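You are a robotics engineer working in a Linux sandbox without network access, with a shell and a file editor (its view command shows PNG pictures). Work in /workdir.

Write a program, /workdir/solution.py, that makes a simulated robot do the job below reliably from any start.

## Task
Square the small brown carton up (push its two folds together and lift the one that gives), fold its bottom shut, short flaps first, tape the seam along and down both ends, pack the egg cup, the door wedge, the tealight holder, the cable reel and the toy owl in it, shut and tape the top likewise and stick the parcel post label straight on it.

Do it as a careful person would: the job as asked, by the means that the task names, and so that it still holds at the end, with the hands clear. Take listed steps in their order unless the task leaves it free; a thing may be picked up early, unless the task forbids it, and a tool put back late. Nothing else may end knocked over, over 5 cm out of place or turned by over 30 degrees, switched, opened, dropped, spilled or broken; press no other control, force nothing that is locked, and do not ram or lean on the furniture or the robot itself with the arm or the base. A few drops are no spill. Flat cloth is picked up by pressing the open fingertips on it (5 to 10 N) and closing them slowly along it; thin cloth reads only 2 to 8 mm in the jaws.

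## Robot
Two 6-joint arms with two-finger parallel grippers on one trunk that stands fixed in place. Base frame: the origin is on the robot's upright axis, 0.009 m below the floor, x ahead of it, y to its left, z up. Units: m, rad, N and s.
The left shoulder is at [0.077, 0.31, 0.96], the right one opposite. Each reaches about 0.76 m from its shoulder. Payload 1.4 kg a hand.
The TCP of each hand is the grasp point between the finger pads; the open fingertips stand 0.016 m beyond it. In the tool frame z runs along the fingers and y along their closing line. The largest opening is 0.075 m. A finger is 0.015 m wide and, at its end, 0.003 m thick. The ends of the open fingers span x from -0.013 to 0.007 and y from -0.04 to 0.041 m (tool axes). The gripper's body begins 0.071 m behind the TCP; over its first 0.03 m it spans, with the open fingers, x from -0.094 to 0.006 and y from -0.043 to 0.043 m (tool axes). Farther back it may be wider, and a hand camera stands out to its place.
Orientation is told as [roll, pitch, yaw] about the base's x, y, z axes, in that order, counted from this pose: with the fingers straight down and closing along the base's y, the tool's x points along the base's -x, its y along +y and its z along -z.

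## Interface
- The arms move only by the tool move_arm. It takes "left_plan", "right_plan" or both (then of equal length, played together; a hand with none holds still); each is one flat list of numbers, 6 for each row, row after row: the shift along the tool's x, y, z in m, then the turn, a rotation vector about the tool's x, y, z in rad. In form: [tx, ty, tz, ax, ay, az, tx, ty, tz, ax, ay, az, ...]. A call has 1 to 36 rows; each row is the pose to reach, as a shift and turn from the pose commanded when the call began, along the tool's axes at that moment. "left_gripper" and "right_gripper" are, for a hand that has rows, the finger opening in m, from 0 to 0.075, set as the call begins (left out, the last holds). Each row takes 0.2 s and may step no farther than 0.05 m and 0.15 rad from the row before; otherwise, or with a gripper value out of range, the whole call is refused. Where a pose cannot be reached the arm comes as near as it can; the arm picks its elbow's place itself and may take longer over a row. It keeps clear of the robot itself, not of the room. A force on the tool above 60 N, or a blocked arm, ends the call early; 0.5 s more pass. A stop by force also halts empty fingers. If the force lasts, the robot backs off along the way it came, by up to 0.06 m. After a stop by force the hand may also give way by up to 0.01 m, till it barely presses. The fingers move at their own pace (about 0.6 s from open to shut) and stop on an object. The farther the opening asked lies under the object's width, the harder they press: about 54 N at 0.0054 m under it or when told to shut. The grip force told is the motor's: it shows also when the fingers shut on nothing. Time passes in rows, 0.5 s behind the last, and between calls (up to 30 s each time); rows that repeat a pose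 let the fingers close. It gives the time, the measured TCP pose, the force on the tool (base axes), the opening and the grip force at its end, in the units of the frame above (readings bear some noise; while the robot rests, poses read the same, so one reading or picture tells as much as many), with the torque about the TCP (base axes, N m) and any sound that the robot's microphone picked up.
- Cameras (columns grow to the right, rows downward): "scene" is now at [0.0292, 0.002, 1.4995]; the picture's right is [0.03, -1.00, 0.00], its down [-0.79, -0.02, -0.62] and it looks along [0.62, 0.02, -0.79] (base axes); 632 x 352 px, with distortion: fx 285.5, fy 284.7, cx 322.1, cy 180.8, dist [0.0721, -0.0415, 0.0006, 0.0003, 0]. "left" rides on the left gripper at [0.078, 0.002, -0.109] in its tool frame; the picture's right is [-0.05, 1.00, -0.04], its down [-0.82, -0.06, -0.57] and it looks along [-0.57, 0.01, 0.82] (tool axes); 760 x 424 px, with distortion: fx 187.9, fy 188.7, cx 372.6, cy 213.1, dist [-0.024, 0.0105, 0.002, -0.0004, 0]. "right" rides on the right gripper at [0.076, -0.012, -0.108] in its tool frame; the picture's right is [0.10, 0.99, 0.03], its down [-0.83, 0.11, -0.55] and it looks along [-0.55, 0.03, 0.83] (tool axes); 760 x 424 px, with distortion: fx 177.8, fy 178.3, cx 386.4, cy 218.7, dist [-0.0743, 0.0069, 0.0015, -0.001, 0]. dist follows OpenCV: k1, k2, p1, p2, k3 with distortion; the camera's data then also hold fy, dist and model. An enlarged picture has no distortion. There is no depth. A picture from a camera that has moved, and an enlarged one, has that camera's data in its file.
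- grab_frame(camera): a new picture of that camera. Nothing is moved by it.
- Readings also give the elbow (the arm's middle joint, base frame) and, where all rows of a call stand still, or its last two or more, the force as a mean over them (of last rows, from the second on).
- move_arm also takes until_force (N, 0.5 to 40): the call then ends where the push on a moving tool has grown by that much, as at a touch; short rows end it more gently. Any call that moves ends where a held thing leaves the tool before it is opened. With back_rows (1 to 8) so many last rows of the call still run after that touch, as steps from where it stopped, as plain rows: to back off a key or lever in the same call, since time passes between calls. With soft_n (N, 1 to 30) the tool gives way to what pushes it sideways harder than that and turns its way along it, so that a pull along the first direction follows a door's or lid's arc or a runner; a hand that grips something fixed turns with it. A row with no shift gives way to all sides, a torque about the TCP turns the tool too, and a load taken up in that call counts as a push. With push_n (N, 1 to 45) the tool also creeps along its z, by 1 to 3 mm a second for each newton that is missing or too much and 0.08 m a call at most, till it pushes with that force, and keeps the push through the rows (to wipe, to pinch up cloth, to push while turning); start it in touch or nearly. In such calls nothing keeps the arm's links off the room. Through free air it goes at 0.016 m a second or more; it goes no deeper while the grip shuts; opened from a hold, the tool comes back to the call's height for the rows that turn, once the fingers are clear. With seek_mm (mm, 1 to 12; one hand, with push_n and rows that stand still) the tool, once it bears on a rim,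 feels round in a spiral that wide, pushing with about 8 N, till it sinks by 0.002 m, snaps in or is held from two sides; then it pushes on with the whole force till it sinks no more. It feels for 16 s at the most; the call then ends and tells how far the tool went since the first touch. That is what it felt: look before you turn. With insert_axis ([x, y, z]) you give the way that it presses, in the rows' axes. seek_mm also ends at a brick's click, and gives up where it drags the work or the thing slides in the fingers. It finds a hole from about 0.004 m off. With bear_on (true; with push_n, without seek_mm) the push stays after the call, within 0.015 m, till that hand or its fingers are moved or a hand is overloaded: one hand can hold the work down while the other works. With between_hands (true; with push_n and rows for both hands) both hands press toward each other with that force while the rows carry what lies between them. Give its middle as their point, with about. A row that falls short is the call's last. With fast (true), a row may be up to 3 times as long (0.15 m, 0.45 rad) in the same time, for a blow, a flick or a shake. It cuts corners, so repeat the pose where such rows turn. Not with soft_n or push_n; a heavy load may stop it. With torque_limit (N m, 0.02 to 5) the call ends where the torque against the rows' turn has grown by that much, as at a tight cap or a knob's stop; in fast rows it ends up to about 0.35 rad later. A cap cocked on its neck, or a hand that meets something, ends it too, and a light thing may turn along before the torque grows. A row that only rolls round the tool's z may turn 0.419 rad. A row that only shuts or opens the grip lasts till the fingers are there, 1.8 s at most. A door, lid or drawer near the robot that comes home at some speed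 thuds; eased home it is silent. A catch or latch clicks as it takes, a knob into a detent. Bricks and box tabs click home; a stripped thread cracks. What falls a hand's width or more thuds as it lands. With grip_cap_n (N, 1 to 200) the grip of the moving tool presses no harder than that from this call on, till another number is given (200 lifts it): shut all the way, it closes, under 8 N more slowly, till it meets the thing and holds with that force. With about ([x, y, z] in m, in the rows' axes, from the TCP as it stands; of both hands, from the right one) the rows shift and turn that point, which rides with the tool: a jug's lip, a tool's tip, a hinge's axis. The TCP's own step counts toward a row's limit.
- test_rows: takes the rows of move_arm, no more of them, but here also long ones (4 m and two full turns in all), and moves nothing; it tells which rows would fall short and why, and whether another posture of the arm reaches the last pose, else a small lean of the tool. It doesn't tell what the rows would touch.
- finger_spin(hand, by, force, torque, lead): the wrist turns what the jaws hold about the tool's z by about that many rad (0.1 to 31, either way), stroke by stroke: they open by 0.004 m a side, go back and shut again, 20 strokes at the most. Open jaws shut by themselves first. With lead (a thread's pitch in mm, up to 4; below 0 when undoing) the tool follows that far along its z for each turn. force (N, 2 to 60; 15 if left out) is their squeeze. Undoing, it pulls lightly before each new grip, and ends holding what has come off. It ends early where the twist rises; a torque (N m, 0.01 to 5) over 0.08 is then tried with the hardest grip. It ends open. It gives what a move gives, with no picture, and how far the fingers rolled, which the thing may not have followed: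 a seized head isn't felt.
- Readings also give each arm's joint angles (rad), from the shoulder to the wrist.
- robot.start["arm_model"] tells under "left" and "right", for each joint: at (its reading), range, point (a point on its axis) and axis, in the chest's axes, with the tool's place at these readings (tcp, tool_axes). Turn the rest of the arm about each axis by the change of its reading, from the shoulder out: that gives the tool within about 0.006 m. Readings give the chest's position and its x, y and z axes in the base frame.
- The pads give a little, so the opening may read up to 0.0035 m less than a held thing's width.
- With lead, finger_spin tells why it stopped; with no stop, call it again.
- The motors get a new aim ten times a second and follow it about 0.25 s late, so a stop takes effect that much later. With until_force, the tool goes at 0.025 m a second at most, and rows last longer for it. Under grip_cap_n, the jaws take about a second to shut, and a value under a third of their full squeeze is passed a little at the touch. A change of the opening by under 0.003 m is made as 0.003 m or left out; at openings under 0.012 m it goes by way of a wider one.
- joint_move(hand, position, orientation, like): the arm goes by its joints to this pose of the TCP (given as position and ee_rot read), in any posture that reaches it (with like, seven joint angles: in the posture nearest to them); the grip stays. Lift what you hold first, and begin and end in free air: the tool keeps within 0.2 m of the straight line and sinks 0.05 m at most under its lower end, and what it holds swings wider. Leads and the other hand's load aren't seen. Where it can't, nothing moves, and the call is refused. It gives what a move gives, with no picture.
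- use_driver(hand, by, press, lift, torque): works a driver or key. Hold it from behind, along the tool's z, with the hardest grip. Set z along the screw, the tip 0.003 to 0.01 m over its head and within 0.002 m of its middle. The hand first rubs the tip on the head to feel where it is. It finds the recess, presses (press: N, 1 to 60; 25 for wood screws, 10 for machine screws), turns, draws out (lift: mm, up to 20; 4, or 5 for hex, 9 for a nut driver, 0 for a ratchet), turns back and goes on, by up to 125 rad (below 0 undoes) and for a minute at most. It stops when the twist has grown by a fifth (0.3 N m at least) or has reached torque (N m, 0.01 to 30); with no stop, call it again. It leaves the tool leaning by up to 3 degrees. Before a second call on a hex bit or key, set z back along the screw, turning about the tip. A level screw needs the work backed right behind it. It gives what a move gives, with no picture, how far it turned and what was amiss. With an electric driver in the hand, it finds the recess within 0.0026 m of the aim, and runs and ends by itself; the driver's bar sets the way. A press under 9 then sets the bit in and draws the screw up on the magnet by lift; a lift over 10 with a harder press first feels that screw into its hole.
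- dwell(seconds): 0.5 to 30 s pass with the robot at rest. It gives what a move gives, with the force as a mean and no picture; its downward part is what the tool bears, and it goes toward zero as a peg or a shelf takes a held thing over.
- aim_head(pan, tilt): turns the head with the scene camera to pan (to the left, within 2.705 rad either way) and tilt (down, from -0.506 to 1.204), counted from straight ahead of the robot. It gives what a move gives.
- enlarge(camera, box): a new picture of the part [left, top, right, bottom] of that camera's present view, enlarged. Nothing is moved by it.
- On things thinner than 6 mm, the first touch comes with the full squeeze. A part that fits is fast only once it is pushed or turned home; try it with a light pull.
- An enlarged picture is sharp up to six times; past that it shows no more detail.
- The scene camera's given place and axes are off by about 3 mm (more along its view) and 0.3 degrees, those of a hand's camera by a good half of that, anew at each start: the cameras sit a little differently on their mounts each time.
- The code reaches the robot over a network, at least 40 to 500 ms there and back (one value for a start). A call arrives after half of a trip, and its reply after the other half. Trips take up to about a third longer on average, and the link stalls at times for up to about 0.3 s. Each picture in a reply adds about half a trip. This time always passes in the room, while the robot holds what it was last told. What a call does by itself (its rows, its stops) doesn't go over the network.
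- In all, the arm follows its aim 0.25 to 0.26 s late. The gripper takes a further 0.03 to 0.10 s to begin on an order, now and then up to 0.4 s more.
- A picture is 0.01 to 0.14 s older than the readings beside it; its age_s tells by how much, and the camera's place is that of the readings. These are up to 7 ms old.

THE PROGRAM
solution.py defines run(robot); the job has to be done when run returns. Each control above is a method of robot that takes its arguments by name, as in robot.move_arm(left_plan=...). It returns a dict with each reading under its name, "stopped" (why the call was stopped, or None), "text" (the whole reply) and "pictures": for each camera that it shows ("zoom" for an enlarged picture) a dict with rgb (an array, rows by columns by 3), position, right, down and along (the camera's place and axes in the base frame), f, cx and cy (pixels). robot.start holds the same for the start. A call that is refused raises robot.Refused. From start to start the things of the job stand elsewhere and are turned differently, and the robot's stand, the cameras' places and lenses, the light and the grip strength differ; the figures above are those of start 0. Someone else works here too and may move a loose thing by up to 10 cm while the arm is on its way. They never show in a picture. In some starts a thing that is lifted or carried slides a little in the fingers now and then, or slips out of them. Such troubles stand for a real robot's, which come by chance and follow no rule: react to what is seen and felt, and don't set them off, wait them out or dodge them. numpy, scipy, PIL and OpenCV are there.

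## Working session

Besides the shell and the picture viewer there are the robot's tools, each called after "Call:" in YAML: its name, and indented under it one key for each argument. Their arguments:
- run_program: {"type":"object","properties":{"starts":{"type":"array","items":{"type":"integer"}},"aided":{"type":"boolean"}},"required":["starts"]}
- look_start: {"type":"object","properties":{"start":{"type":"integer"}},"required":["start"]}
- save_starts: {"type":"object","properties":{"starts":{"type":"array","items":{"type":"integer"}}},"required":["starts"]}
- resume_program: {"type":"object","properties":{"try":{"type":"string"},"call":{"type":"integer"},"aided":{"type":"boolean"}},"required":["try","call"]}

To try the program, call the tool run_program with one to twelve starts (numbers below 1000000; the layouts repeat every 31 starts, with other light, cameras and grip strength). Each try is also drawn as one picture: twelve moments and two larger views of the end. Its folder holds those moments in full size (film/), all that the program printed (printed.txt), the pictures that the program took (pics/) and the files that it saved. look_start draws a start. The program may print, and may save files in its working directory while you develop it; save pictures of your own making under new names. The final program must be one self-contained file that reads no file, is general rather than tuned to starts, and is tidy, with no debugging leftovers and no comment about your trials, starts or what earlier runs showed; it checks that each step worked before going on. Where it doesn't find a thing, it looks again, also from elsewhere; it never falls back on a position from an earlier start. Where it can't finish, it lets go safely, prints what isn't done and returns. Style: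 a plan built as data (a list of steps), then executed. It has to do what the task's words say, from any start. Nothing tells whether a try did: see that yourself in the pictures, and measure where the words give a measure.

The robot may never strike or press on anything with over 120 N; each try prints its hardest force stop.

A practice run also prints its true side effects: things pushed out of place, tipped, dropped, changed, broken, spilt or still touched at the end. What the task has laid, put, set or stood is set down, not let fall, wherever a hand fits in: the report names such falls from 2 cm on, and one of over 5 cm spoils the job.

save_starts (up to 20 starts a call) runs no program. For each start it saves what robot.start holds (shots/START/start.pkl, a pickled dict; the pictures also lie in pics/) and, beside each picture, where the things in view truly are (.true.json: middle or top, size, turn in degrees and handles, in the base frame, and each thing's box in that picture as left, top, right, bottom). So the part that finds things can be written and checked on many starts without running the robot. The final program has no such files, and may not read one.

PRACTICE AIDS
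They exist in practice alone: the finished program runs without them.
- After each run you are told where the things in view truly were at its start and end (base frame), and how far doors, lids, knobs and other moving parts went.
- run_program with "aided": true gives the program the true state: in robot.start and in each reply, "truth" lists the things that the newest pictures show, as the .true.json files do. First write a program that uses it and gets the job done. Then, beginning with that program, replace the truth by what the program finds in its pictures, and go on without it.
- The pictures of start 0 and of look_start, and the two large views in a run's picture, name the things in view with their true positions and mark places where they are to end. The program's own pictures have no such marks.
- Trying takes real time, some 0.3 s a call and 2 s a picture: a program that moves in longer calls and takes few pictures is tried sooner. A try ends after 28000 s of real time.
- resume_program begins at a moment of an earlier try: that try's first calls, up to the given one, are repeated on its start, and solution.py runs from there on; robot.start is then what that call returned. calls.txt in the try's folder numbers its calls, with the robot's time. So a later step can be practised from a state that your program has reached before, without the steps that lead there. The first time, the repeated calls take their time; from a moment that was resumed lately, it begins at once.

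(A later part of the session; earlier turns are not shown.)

```bash
cd /workdir && ls && wc -l src/*.py && cat mk build.py
```

```text
build.py
exp
lg
mk
mont.py
old
pics
runs
shots
solution.py
src
start0
tmp
zs
   175 src/bench.py
    78 src/dev.py
    34 src/fake.py
   297 src/find.py
   102 src/fold.py
   228 src/handle.py
   239 src/kin.py
    88 src/label.py
   119 src/pack.py
   260 src/rig.py
   198 src/see.py
    79 src/tape.py
    78 src/tools.py
   134 src/touch.py
  2109 total
#!/bin/bash
cd /workdir; ./build.py kin rig see calib touch dev bench0 handle tape $(ls src/pack.py src/label.py src/fold.py 2>/dev/null) exp/$1.py
#!/usr/bin/env python3
"""usage: build.py part1 part2 ... -> solution.py (parts from src/ or a path); lines with '# LOCAL' are dropped"""
import sys,os
out=[]
for n in sys.argv[1:]:
    p=n if os.path.exists(n) and n.endswith('.py') else f'src/{n}.py'
    out.append(''.join(l for l in open(p) if '# LOCAL' not in l).strip('\n')+'\n')
open('solution.py','w').write('\n\n'.join(out))
compile(open('solution.py').read(),'solution.py','exec')
```

```bash
cd /workdir && cat src/kin.py src/rig.py
```

```text
import copy
import itertools
import math

import cv2
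import numpy as np
from scipy.optimize import least_squares
from scipy.spatial.transform import Rotation

# ---------------------------------------------------------------- geometry

AHEAD, LEFT, UP = np.eye(3)
R_DOWN = np.diag([-1.0, 1.0, -1.0])
DEG = math.pi / 180
HANDS = ('left', 'right')
OTHER = {'left': 'right', 'right': 'left'}


class Failed(Exception):
    """A step could not be done."""


def vec(*a):
    return np.array(a, float)


def norm(v):
    return np.linalg.norm(v, axis=-1)


def unit(v):
    v = np.asarray(v, float)
    return v / np.maximum(norm(v), 1e-12)[..., None]


def rotv(v):
    return cv2.Rodrigues(np.asarray(v, float))[0]


def rot(axis, angle):
    return rotv(np.asarray(axis, float) * float(angle))


def rlog(R):
    return Rotation.from_matrix(R).as_rotvec()


def spins(axis, angles):
    """Rotations about one coordinate axis, for an array of angles."""
    i, j = (axis + 1) % 3, (axis + 2) % 3
    R = np.zeros(np.shape(angles) + (3, 3))
    R[..., axis, axis] = 1
    R[..., i, i] = R[..., j, j] = np.cos(angles)
    R[..., j, i] = np.sin(angles)
    R[..., i, j] = -R[..., j, i]
    return R


def from_rpy(rpy):
    return Rotation.from_euler('xyz', rpy).as_matrix() @ R_DOWN


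def to_rpy(R):
    return Rotation.from_matrix(R @ R_DOWN).as_euler('xyz')


def axes(z, x):
    """Tool axes with the fingers along z and the camera's side toward x."""
    z = unit(z)
    y = unit(np.cross(z, x))
    return np.column_stack([np.cross(y, z), y, z])


def heading(yaw):
    return vec(math.cos(yaw), math.sin(yaw), 0)


def bearing(v):
    return math.atan2(v[1], v[0])


def leaning(toward, tilt):
    """The downward direction, tilted toward a level one."""
    return math.sin(tilt) * np.asarray(toward) - math.cos(tilt) * UP


def wrap(angle, period=2 * math.pi):
    return (angle + period / 2) % period - period / 2


class Pose:
    """A place and three axes (the columns of R)."""

    def __init__(self, p, R=None):
        self.p = np.array(p, float)
        self.R = np.eye(3) if R is None else np.array(R, float)

    def __mul__(self, other):
        return Pose(self.p + self.R @ other.p, self.R @ other.R)

    def inv(self):
        return Pose(-self.R.T @ self.p, self.R.T)

    def at(self, *local):
        return np.asarray(local[0] if len(local) == 1 else local, float) @ self.R.T + self.p

    def local(self, points):
        return (np.asarray(points, float) - self.p) @ self.R

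    def moved(self, shift):
        return Pose(self.p + shift, self.R)

    def back(self, distance):
        return Pose(self.p - distance * self.R[:, 2], self.R)

    def turned(self, axis, angle, about=None):
        R = rot(axis, angle)
        about = self.p if about is None else about
        return Pose(about + R @ (self.p - about), R @ self.R)

    def toward(self, other, share):
        return Pose(self.p + share * (other.p - self.p), rotv(share * rlog(other.R @ self.R.T)) @ self.R)

    def angle_to(self, other):
        return float(norm(rlog(other.R @ self.R.T)))


class Box:
    """A block, given by the pose of its middle and its half sizes."""
    SIGNS = np.array(list(itertools.product((-1, 1), repeat=3)), float)

    def __init__(self, pose, half):
        self.pose, self.half = pose, np.array(half, float)

    def corners(self):
        return self.pose.at(self.SIGNS * self.half)

    def distance(self, points):
        d = np.abs(self.pose.local(points)) - self.half
        return norm(np.maximum(d, 0)) + np.minimum(d.max(-1), 0)


# ---------------------------------------------------------------- the arms

class Arm:
    """An arm's kinematics. Its joints: swivel, shoulder, elbow, wrist pitch, wrist yaw and roll."""
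    LINKS = np.array([[0.02, 0, 0], [0, 0, 0.264], [0.245, 0, 0.06], [0, 0, -0.074], [0, 0, 0], [-0.044, 0, -0.1663]])
    SHAFTS = (2, 1, 1, 1, 0, 2)
    ZERO = vec(0, 0, 1, 1, 0, 0) * math.pi / 2
    LOW = vec(-2.5, -1.536, 0.035, -1.536, -1.536, -2.059)
    HIGH = vec(2.5, 2.059, 3.054, 1.536, 1.536, 2.059)
    STIFFNESS = vec(80, 80, 80, 10, 10, 10)
    FRICTION = vec(0.3, 1.2, 0.8, 0.05, 0.07, 0.04)
    WAYS = unit([way for way in itertools.product((-1, 0, 1), repeat=3) if any(way)])
    # balls (x, y, z, radius) that cover a finger and the rest of the hand, in the tool's axes
    FINGER = np.array([[0, .002, .011, .006], [-.004, .003, -.001, .009], [-.001, .006, -.018, .010],
                       [-.018, .005, -.014, .010], [-.005, .009, -.036, .013], [-.033, .008, -.03, .012],
                       [-.008, .014, -.058, .016], [-.048, .012, -.048, .014], [-.072, .014, -.066, .016]])
    HAND = np.array([[x, y, -.088, .02] for x in (-.008, -.043, -.078) for y in (-.027, 0, .027)] +
                    [[-.044, 0, -.12, .032], [-.044, 0, -.166, .045], [.015, 0, -.125, .012],
                     [.045, 0, -.125, .012], [.085, 0, -.122, .028]])
    # among all the balls: the camera and what is held, those at the shoulder and those about the elbow
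    OUTRIGGERS, SHOULDER, ELBOW = slice(31, -9), slice(-9, -7), slice(-7, -2)

    def __init__(self, hand):
        self.side = 1 if hand == 'right' else -1
        self.shift = np.zeros(3)

    @property
    def base(self):
        return vec(0.06, -0.3 * self.side, 0.96) + self.shift

    def joints(self, reading):
        s = self.side
        return vec(s * reading[0], reading[1], reading[3], reading[4], s * (math.pi / 2 - reading[5]), -s * reading[6])

    def chain(self, q):
        """The tool's place and axes, and each joint's place and shaft; q may be an array of postures."""
        q = np.asarray(q, float) - self.ZERO
        p, R = self.base + np.zeros(q.shape[:-1] + (3,)), np.eye(3)
        points, shafts = [], []
        for i, shaft in enumerate(self.SHAFTS):
            R = R @ spins(shaft, q[..., i])
            points.append(p)
            shafts.append(R[..., shaft])
            p = p + R @ self.LINKS[i]
        return p, R @ R_DOWN, np.stack(points, -2), np.stack(shafts, -2)

    def forward(self, q):
        return Pose(*self.chain(q)[:2])

    def inverse(self, poses):
        """The postures for a list of poses, and the room (rad) that each has to the arm's limits."""
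        return self.solve(np.array([pose.p for pose in poses]), np.array([pose.R for pose in poses]))

    def solve(self, p, R):
        R = R @ R_DOWN
        wrist = p - R @ self.LINKS[5] - self.base
        swivel = np.arctan2(wrist[:, 1], wrist[:, 0])
        M = spins(2, -swivel) @ R
        pitch = wrap(np.arctan2(M[:, 0, 2], M[:, 2, 2]) + 1.0) - 1.0
        link = -self.LINKS[3, 2]
        out = norm(wrist[:, :2]) - self.LINKS[0, 0] + link * np.sin(pitch)
        up = wrist[:, 2] + link * np.cos(pitch)
        upper, fore = self.LINKS[1, 2], norm(self.LINKS[2])
        cosine = (out ** 2 + up ** 2 - upper ** 2 - fore ** 2) / (2 * upper * fore)
        bend = np.arccos(np.clip(cosine, -1, 1))
        shoulder = np.arctan2(out, up) - np.arctan2(fore * np.sin(bend), upper + fore * np.cos(bend))
        elbow = bend + math.atan2(self.LINKS[2, 2], self.LINKS[2, 0])
        q = np.column_stack([swivel, shoulder, elbow, pitch + math.pi - shoulder - elbow,
                             -np.arcsin(np.clip(M[:, 1, 2], -1, 1)), np.arctan2(M[:, 1, 0], M[:, 1, 1])])
        stretch = 8 * (upper + fore - np.hypot(out, up))
        return q, np.minimum(np.minimum(q - self.LOW, self.HIGH - q).min(1), stretch)

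    def reachable(self, pose):
        """The pose itself or, if it is just out of reach, the same place with the tool turned as little as need be."""
        for angle in np.arange(0, 25, 1.5) * DEG:
            R = Rotation.from_rotvec(angle * self.WAYS).as_matrix() @ pose.R
            slack = self.solve(pose.p, R)[1]
            if slack.max() > 0:
                return Pose(pose.p, R[slack.argmax()])
        raise Failed('the %s arm cannot reach there' % HANDS[self.side > 0])

    def torques(self, q, force, point):
        """What the joints must give for the tool to exert this force at a point given in its own axes."""
        p, R, points, shafts = self.chain(q)
        at = p + np.einsum('...ij,...j->...i', R, point)
        return np.einsum('...ji,...i->...j', np.cross(shafts, at[..., None, :] - points), force)

    def balls(self, q, opening, held=None):
        """Middles and radii of balls that cover the fingers (first), the hand, what it holds and the links."""
        p, R, points, _ = self.chain(q)
        finger = self.FINGER + [0, opening / 2, 0, 0]
        local = np.vstack([finger, finger * [1, -1, 1, 1], self.HAND] + ([] if held is None else [held]))
        middles = [p[..., None, :] + np.einsum('...ij,kj->...ki', R, local[:, :3])]
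        for joint, shares in ((1, (0.0, 0.25, 0.5, 0.75, 1.0)), (2, (0.25, 0.5, 0.75, 1.0))):
            a, b = points[..., joint, None, :], points[..., joint + 1, None, :]
            middles.append(a + vec(*shares)[:, None] * (b - a))
        return np.concatenate(middles, -2), np.r_[local[:, 3], .055, .05, .045, .045, .06, .065, .05, .04, .045]
from kin import *  # LOCAL

# ---------------------------------------------------------------- the robot


class View:
    """A picture with its camera."""

    def __init__(self, d):
        self.rgb = np.ascontiguousarray(d['rgb']).astype(np.uint8)
        u, _, vt = np.linalg.svd(np.column_stack([d['right'], d['down'], d['along']]))
        self.pose = Pose(d['position'], u @ vt)
        self.K = np.array([[d['f'], 0, d['cx'] - 0.5], [0, d.get('fy', d['f']), d['cy'] - 0.5], [0, 0, 1.0]])
        self.dist = np.array(d.get('dist', np.zeros(5)), float)
        self.h, self.w = self.rgb.shape[:2]

    def project(self, points, pose=None):
        c = (pose or self.pose).local(points)
        z = np.maximum(c[..., 2], 1e-4)
        x, y = c[..., 0] / z, c[..., 1] / z
        k1, k2, p1, p2, k3 = self.dist
        r2 = np.minimum(x * x + y * y, 6.0)
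        g = 1 + r2 * (k1 + r2 * (k2 + r2 * k3))
        xd = x * g + 2 * p1 * x * y + p2 * (r2 + 2 * x * x)
        yd = y * g + p1 * (r2 + 2 * y * y) + 2 * p2 * x * y
        return np.stack([self.K[0, 0] * xd + self.K[0, 2], self.K[1, 1] * yd + self.K[1, 2]], -1)

    def shows(self, points, rim=4):
        uv = self.project(points)
        return (self.pose.local(points)[..., 2] > 0.02) & np.all((uv > rim) & (uv < [self.w - rim, self.h - rim]), -1)

    def rays(self, pixels):
        pixels = np.asarray(pixels, float)
        n = cv2.undistortPointsIter(pixels.reshape(-1, 1, 2), self.K, self.dist, None, None,
                                    (cv2.TERM_CRITERIA_COUNT, 30, 0)).reshape(-1, 2)
        return (np.c_[n, np.ones(len(n))] @ self.pose.R.T).reshape(pixels.shape[:-1] + (3,))

    def on_level(self, pixels, z):
        d = self.rays(pixels)
        return self.pose.p + d * ((z - self.pose.p[2]) / d[..., 2])[..., None]


class Aim(Pose):
    """A pose of the tool, with the force that it is to exert at a point given in its own axes."""

    def __init__(self, pose, force=None, point=None):
        super().__init__(pose.p, pose.R)
        self.force = np.array(getattr(pose, 'force', (0, 0, 0)) if force is None else force, float)
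        self.point = np.array(getattr(pose, 'point', (0, 0, 0.013)) if point is None else point, float)

    def toward(self, other, share):
        return Aim(super().toward(other, share), self.force + share * (other.force - self.force), other.point)


PARK = {'left': Pose([0.10, 0.52, 1.0], from_rpy([0, 0, 1.3])), 'right': Pose([0.10, -0.52, 1.0], from_rpy([0, 0, -1.3]))}


class Rig:
    """The robot's controls, in true poses of the base frame."""

    def __init__(self, robot):
        self.robot = robot
        self.now = robot.start
        self.arm = {h: Arm(h) for h in HANDS}
        self.offset = {h: np.zeros(6) for h in HANDS}
        self.lens = {h: Pose(np.zeros(3)) for h in HANDS}
        self.payload = {h: (0.0, np.zeros(3)) for h in HANDS}
        self.held = {h: None for h in HANDS}
        self.berth = 0.025
        self.obstacles = {'stand': [Box(Pose([0.045, 0, 0.6]), (0.115, 0.41, 0.295)),
                                    Box(Pose([-0.04, 0, 1.2]), (0.05, 0.05, 0.4))]}
        self.sent = {h: self.reading(h) for h in HANDS}
        self.aim = {h: Aim(self.pose(h)) for h in HANDS}

    def reading(self, hand):
        return Pose(self.now[hand + '_position'], from_rpy(self.now[hand + '_ee_rot']))

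    def read_joints(self, hand):
        return self.arm[hand].joints(self.now[hand + '_joint angles'])

    def joints(self, hand):
        return self.read_joints(hand) + self.offset[hand]

    def pose(self, hand):
        return self.arm[hand].forward(self.joints(hand))

    def width(self, hand):
        return self.now[hand + '_gripper_width']

    def force(self, hand):
        """What the tool exerts at its aim's point, reckoned from how far the soft joints have given way."""
        arm, q, (weight, middle) = self.arm[hand], self.joints(hand), self.payload[hand]
        sent = arm.inverse([self.sent[hand].moved(arm.shift)])[0][0] + self.offset[hand]
        torques = (sent - q) * arm.STIFFNESS - arm.torques(q, weight * UP, middle)
        levers = np.column_stack([arm.torques(q, way, self.aim[hand].point) for way in np.eye(3)])
        return np.linalg.lstsq(levers / arm.FRICTION[:, None], torques / arm.FRICTION, rcond=None)[0]

    def call(self, name, **arguments):
        try:
            reply = getattr(self.robot, name)(**arguments)
        except self.robot.Refused as refusal:
            raise Failed('%s was refused: %s' % (name, refusal)) from None
        if 'left_position' in reply:
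            self.now = reply
        return reply

    def look(self, camera, box=None):
        """A new picture, or an enlarged part of it."""
        if box is None:
            view = View(self.call('grab_frame', camera=camera)['pictures'][camera])
        else:
            view = View(self.call('enlarge', camera=camera, box=[int(round(b)) for b in box])['pictures']['zoom'])
        if camera in HANDS:
            view.mount = self.reading(camera).inv() * view.pose
            view.pose = self.pose(camera) * self.lens[camera] * view.mount
        view.arms = tuple(np.concatenate(part) for part in zip(*(self.balls(h) for h in HANDS)))
        return view

    def balls(self, hand, q=None, opening=None):
        return self.arm[hand].balls(self.joints(hand) if q is None else q,
                                    self.width(hand) if opening is None else opening, self.held[hand])

    def room(self, hand, q, opening=None, ignore=()):
        """For each of these postures, how far the arm stays from the obstacles, the other arm and itself."""
        middles, radii = self.balls(hand, q, opening)
        boxes = [box for name, boxes in self.obstacles.items() if name not in ignore for box in boxes]
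        things = np.delete(np.min([box.distance(middles) for box in boxes], 0) - radii, Arm.SHOULDER, 1)
        own = norm(middles[:, Arm.OUTRIGGERS, None] - middles[:, None, Arm.ELBOW]) - radii[Arm.OUTRIGGERS, None] - radii[Arm.ELBOW]
        room = np.minimum(things.min(1), own.min((1, 2)) + 0.02)
        return room if 'arm' in ignore else np.minimum(room, self.apart((middles, radii), self.balls(OTHER[hand])))

    def apart(self, mine, theirs):
        """The gap between the arms' balls, less the berth that the robot insists on round its links."""
        a, b = (np.r_[radii[:18] - 0.01, radii[18:-9], radii[-9:] + self.berth] for _, radii in (mine, theirs))
        return ((norm(mine[0][:, :, None] - theirs[0]) - b).min(-1) - a).min(-1)

    def route(self, hand, start, goal, opening=None, margin=0.02):
        """Postures that lead from start to goal clear of everything: two random trees, then short cuts."""
        ends = np.array([start, goal])
        at_ends = np.minimum(self.room(hand, ends, opening) - 0.002, margin)
        weights = vec(1, 1, 1, 0.6, 0.6, 0.4)

        def line(a, b):
            return np.linspace(a, b, 2 + int(np.abs((b - a) * weights).sum() / 0.06))

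        def clear(a, b):
            q = line(a, b)
            need = (at_ends + 0.04 * norm((q[:, None] - ends) * weights)).min(1)
            return np.all(self.room(hand, q, opening) >= np.minimum(need, margin))

        random = np.random.default_rng(0)
        low, high = np.maximum(Arm.LOW + [0, .3, .5, .1, .1, .1], ends.min(0) - 0.9), np.minimum(Arm.HIGH - .1, ends.max(0) + 0.9)
        trees, way = ([[start]], [[goal]]), [start, goal] if clear(start, goal) else None
        for attempt in range(0 if way else 1500):
            mine, theirs = trees if attempt % 2 else trees[::-1]
            target = low + (high - low) * random.random(6)
            branch = min(mine, key=lambda b: norm((b[-1] - target) * weights))
            new = branch[-1] + (target - branch[-1]) * min(1, random.uniform(0.1, 0.6) / norm((target - branch[-1]) * weights))
            if clear(branch[-1], new):
                mine.append(branch + [new])
                facing = min(theirs, key=lambda b: norm((b[-1] - new) * weights))
                if clear(new, facing[-1]):
                    way = (mine[-1] + facing[::-1])[::1 if attempt % 2 else -1]
                    break
        if way is None:
            raise Failed('the %s arm finds no free way' % hand)
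        for _ in range(40 if len(way) > 2 else 0):
            i, j = sorted(random.choice(len(way) - 1, 2, replace=False))
            a, b = (way[k] + random.random() * (way[k + 1] - way[k]) for k in (i, j))
            if clear(a, b):
                way[i + 1:j + 1] = [a, b]
        return np.vstack([np.linspace(a, b, 2 + int(np.abs(b - a).max() / 0.1))[1:] for a, b in zip(way, way[1:])])

    def travel(self, hand, goal, opening=None):
        """Goes through free air to a pose, and sets the fingers on the way."""
        arm = self.arm[hand]
        goal = arm.reachable(goal)
        q = arm.inverse([self.aim[hand], goal])[0]
        way = self.route(hand, q[0], q[1], max(self.width(hand), opening or 0))
        path = [arm.forward(posture) for posture in way[:-1]] + [goal]
        self.move({hand: path}, None if opening is None else {hand: opening}, step=0.048, turn=0.14, rest=1)

    def commands(self, hand, aims):
        """The poses to send so that the soft joints come to rest at these aims."""
        arm = self.arm[hand]
        q = arm.inverse(aims)[0]
        weight, middle = self.payload[hand]
        torques = arm.torques(q, np.array([a.force for a in aims]), np.array([a.point for a in aims]))
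        torques += arm.torques(q, weight * UP, middle)
        q = q - self.offset[hand] + torques / arm.STIFFNESS
        q = np.clip(q, arm.LOW + [.01, .01, .3, .01, .01, .01], arm.HIGH - 0.01)
        return [Pose(p - arm.shift, R) for p, R in zip(*arm.chain(q)[:2])]

    def jump(self, hand, pose):
        """Goes to a pose by the joints; this also tells exactly what the arm was last sent."""
        sent = self.commands(hand, [Aim(pose)])[0]
        self.call('joint_move', hand=hand, position=sent.p.tolist(), orientation=to_rpy(sent.R).tolist())
        self.sent[hand], self.aim[hand] = sent, Aim(pose)

    def move(self, paths, grips=None, step=0.03, turn=0.12, rest=0, **options):
        """Plays the hands' lists of aims together."""
        paths = {h: [Aim(a) for a in (p if isinstance(p, list) else [p])] for h, p in paths.items()}
        rows = {h: [] for h in paths}
        last = {h: self.aim[h] for h in paths}
        for i in range(max(len(p) for p in paths.values())):
            goal = {h: p[min(i, len(p) - 1)] for h, p in paths.items()}
            for h, part in self.divide(last, goal, step, turn).items():
                rows[h] += part
            last = goal
        for h, aims in rows.items():
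            for i in np.flatnonzero(self.arm[h].inverse(aims)[1] < 0):
                aims[i] = Aim(self.arm[h].reachable(aims[i]), aims[i].force, aims[i].point)
            last[h], rows[h] = aims[-1], self.commands(h, aims)
        sends = {h: [self.sent[h]] for h in paths}
        for goal in zip(*rows.values()):
            for h, part in self.divide({h: sends[h][-1] for h in paths}, dict(zip(rows, goal)), 0.048, 0.14).items():
                sends[h] += part
        sends = {h: s[1:] + s[-1:] * rest for h, s in sends.items()}
        for first in range(0, len(sends[h]), 36):
            arguments = dict(options)
            for h in paths:
                steps = [self.sent[h].inv() * s for s in sends[h][first:first + 36]]
                arguments[h + '_plan'] = [float(v) for s in steps for v in (*s.p, *rlog(s.R))]
                if grips and h in grips and first == 0:
                    arguments[h + '_gripper'] = float(grips[h])
            reply = self.call('move_arm', **arguments)
            stopped = reply['stopped'] or ('out of reach' if 'out of reach' in reply['text'] else None)
            self.berth += 0.01 * ('would meet' in reply['text'])
            for h in paths:
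                self.sent[h] = self.reading(h) if stopped else sends[h][first:first + 36][-1]
                self.aim[h] = Aim(self.pose(h)) if stopped else last[h]
            if stopped:
                raise Failed('the move was stopped: %s' % stopped)

    @staticmethod
    def divide(starts, goals, step, turn):
        """Equally many rows for each hand, none longer than this step and turn."""
        n = max(max(norm(goals[h].p - starts[h].p) / step, starts[h].angle_to(goals[h]) / turn,
                    norm(Aim(goals[h]).force - Aim(starts[h]).force) / 2.5) for h in goals)
        n = max(1, math.ceil(n - 1e-6))
        return {h: [starts[h].toward(goals[h], (k + 1) / n) for k in range(n)] for h in goals}

    def true_up(self, hand):
        """Makes up for what the joints' friction has left the tool short of its aim."""
        aim = self.aim[hand]
        self.move({hand: Aim(aim.moved(np.clip(aim.p - self.pose(hand).p, -0.012, 0.012)), aim.force, aim.point)}, rest=1)
        self.aim[hand] = aim

    def grip(self, hand, width, rows=4, **options):
        self.move({hand: [self.aim[hand]] * rows}, {hand: width}, **options)

    def wait(self, seconds):
        calls = math.ceil(seconds / 30)
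        for _ in range(calls):
            self.call('dwell', seconds=max(0.5, seconds / calls))

    def park(self, *hands):
        for hand in hands or [h for h in HANDS if self.held[h] is None]:
            if norm(self.aim[hand].p - PARK[hand].p) > 0.02:
                self.travel(hand, PARK[hand])
```

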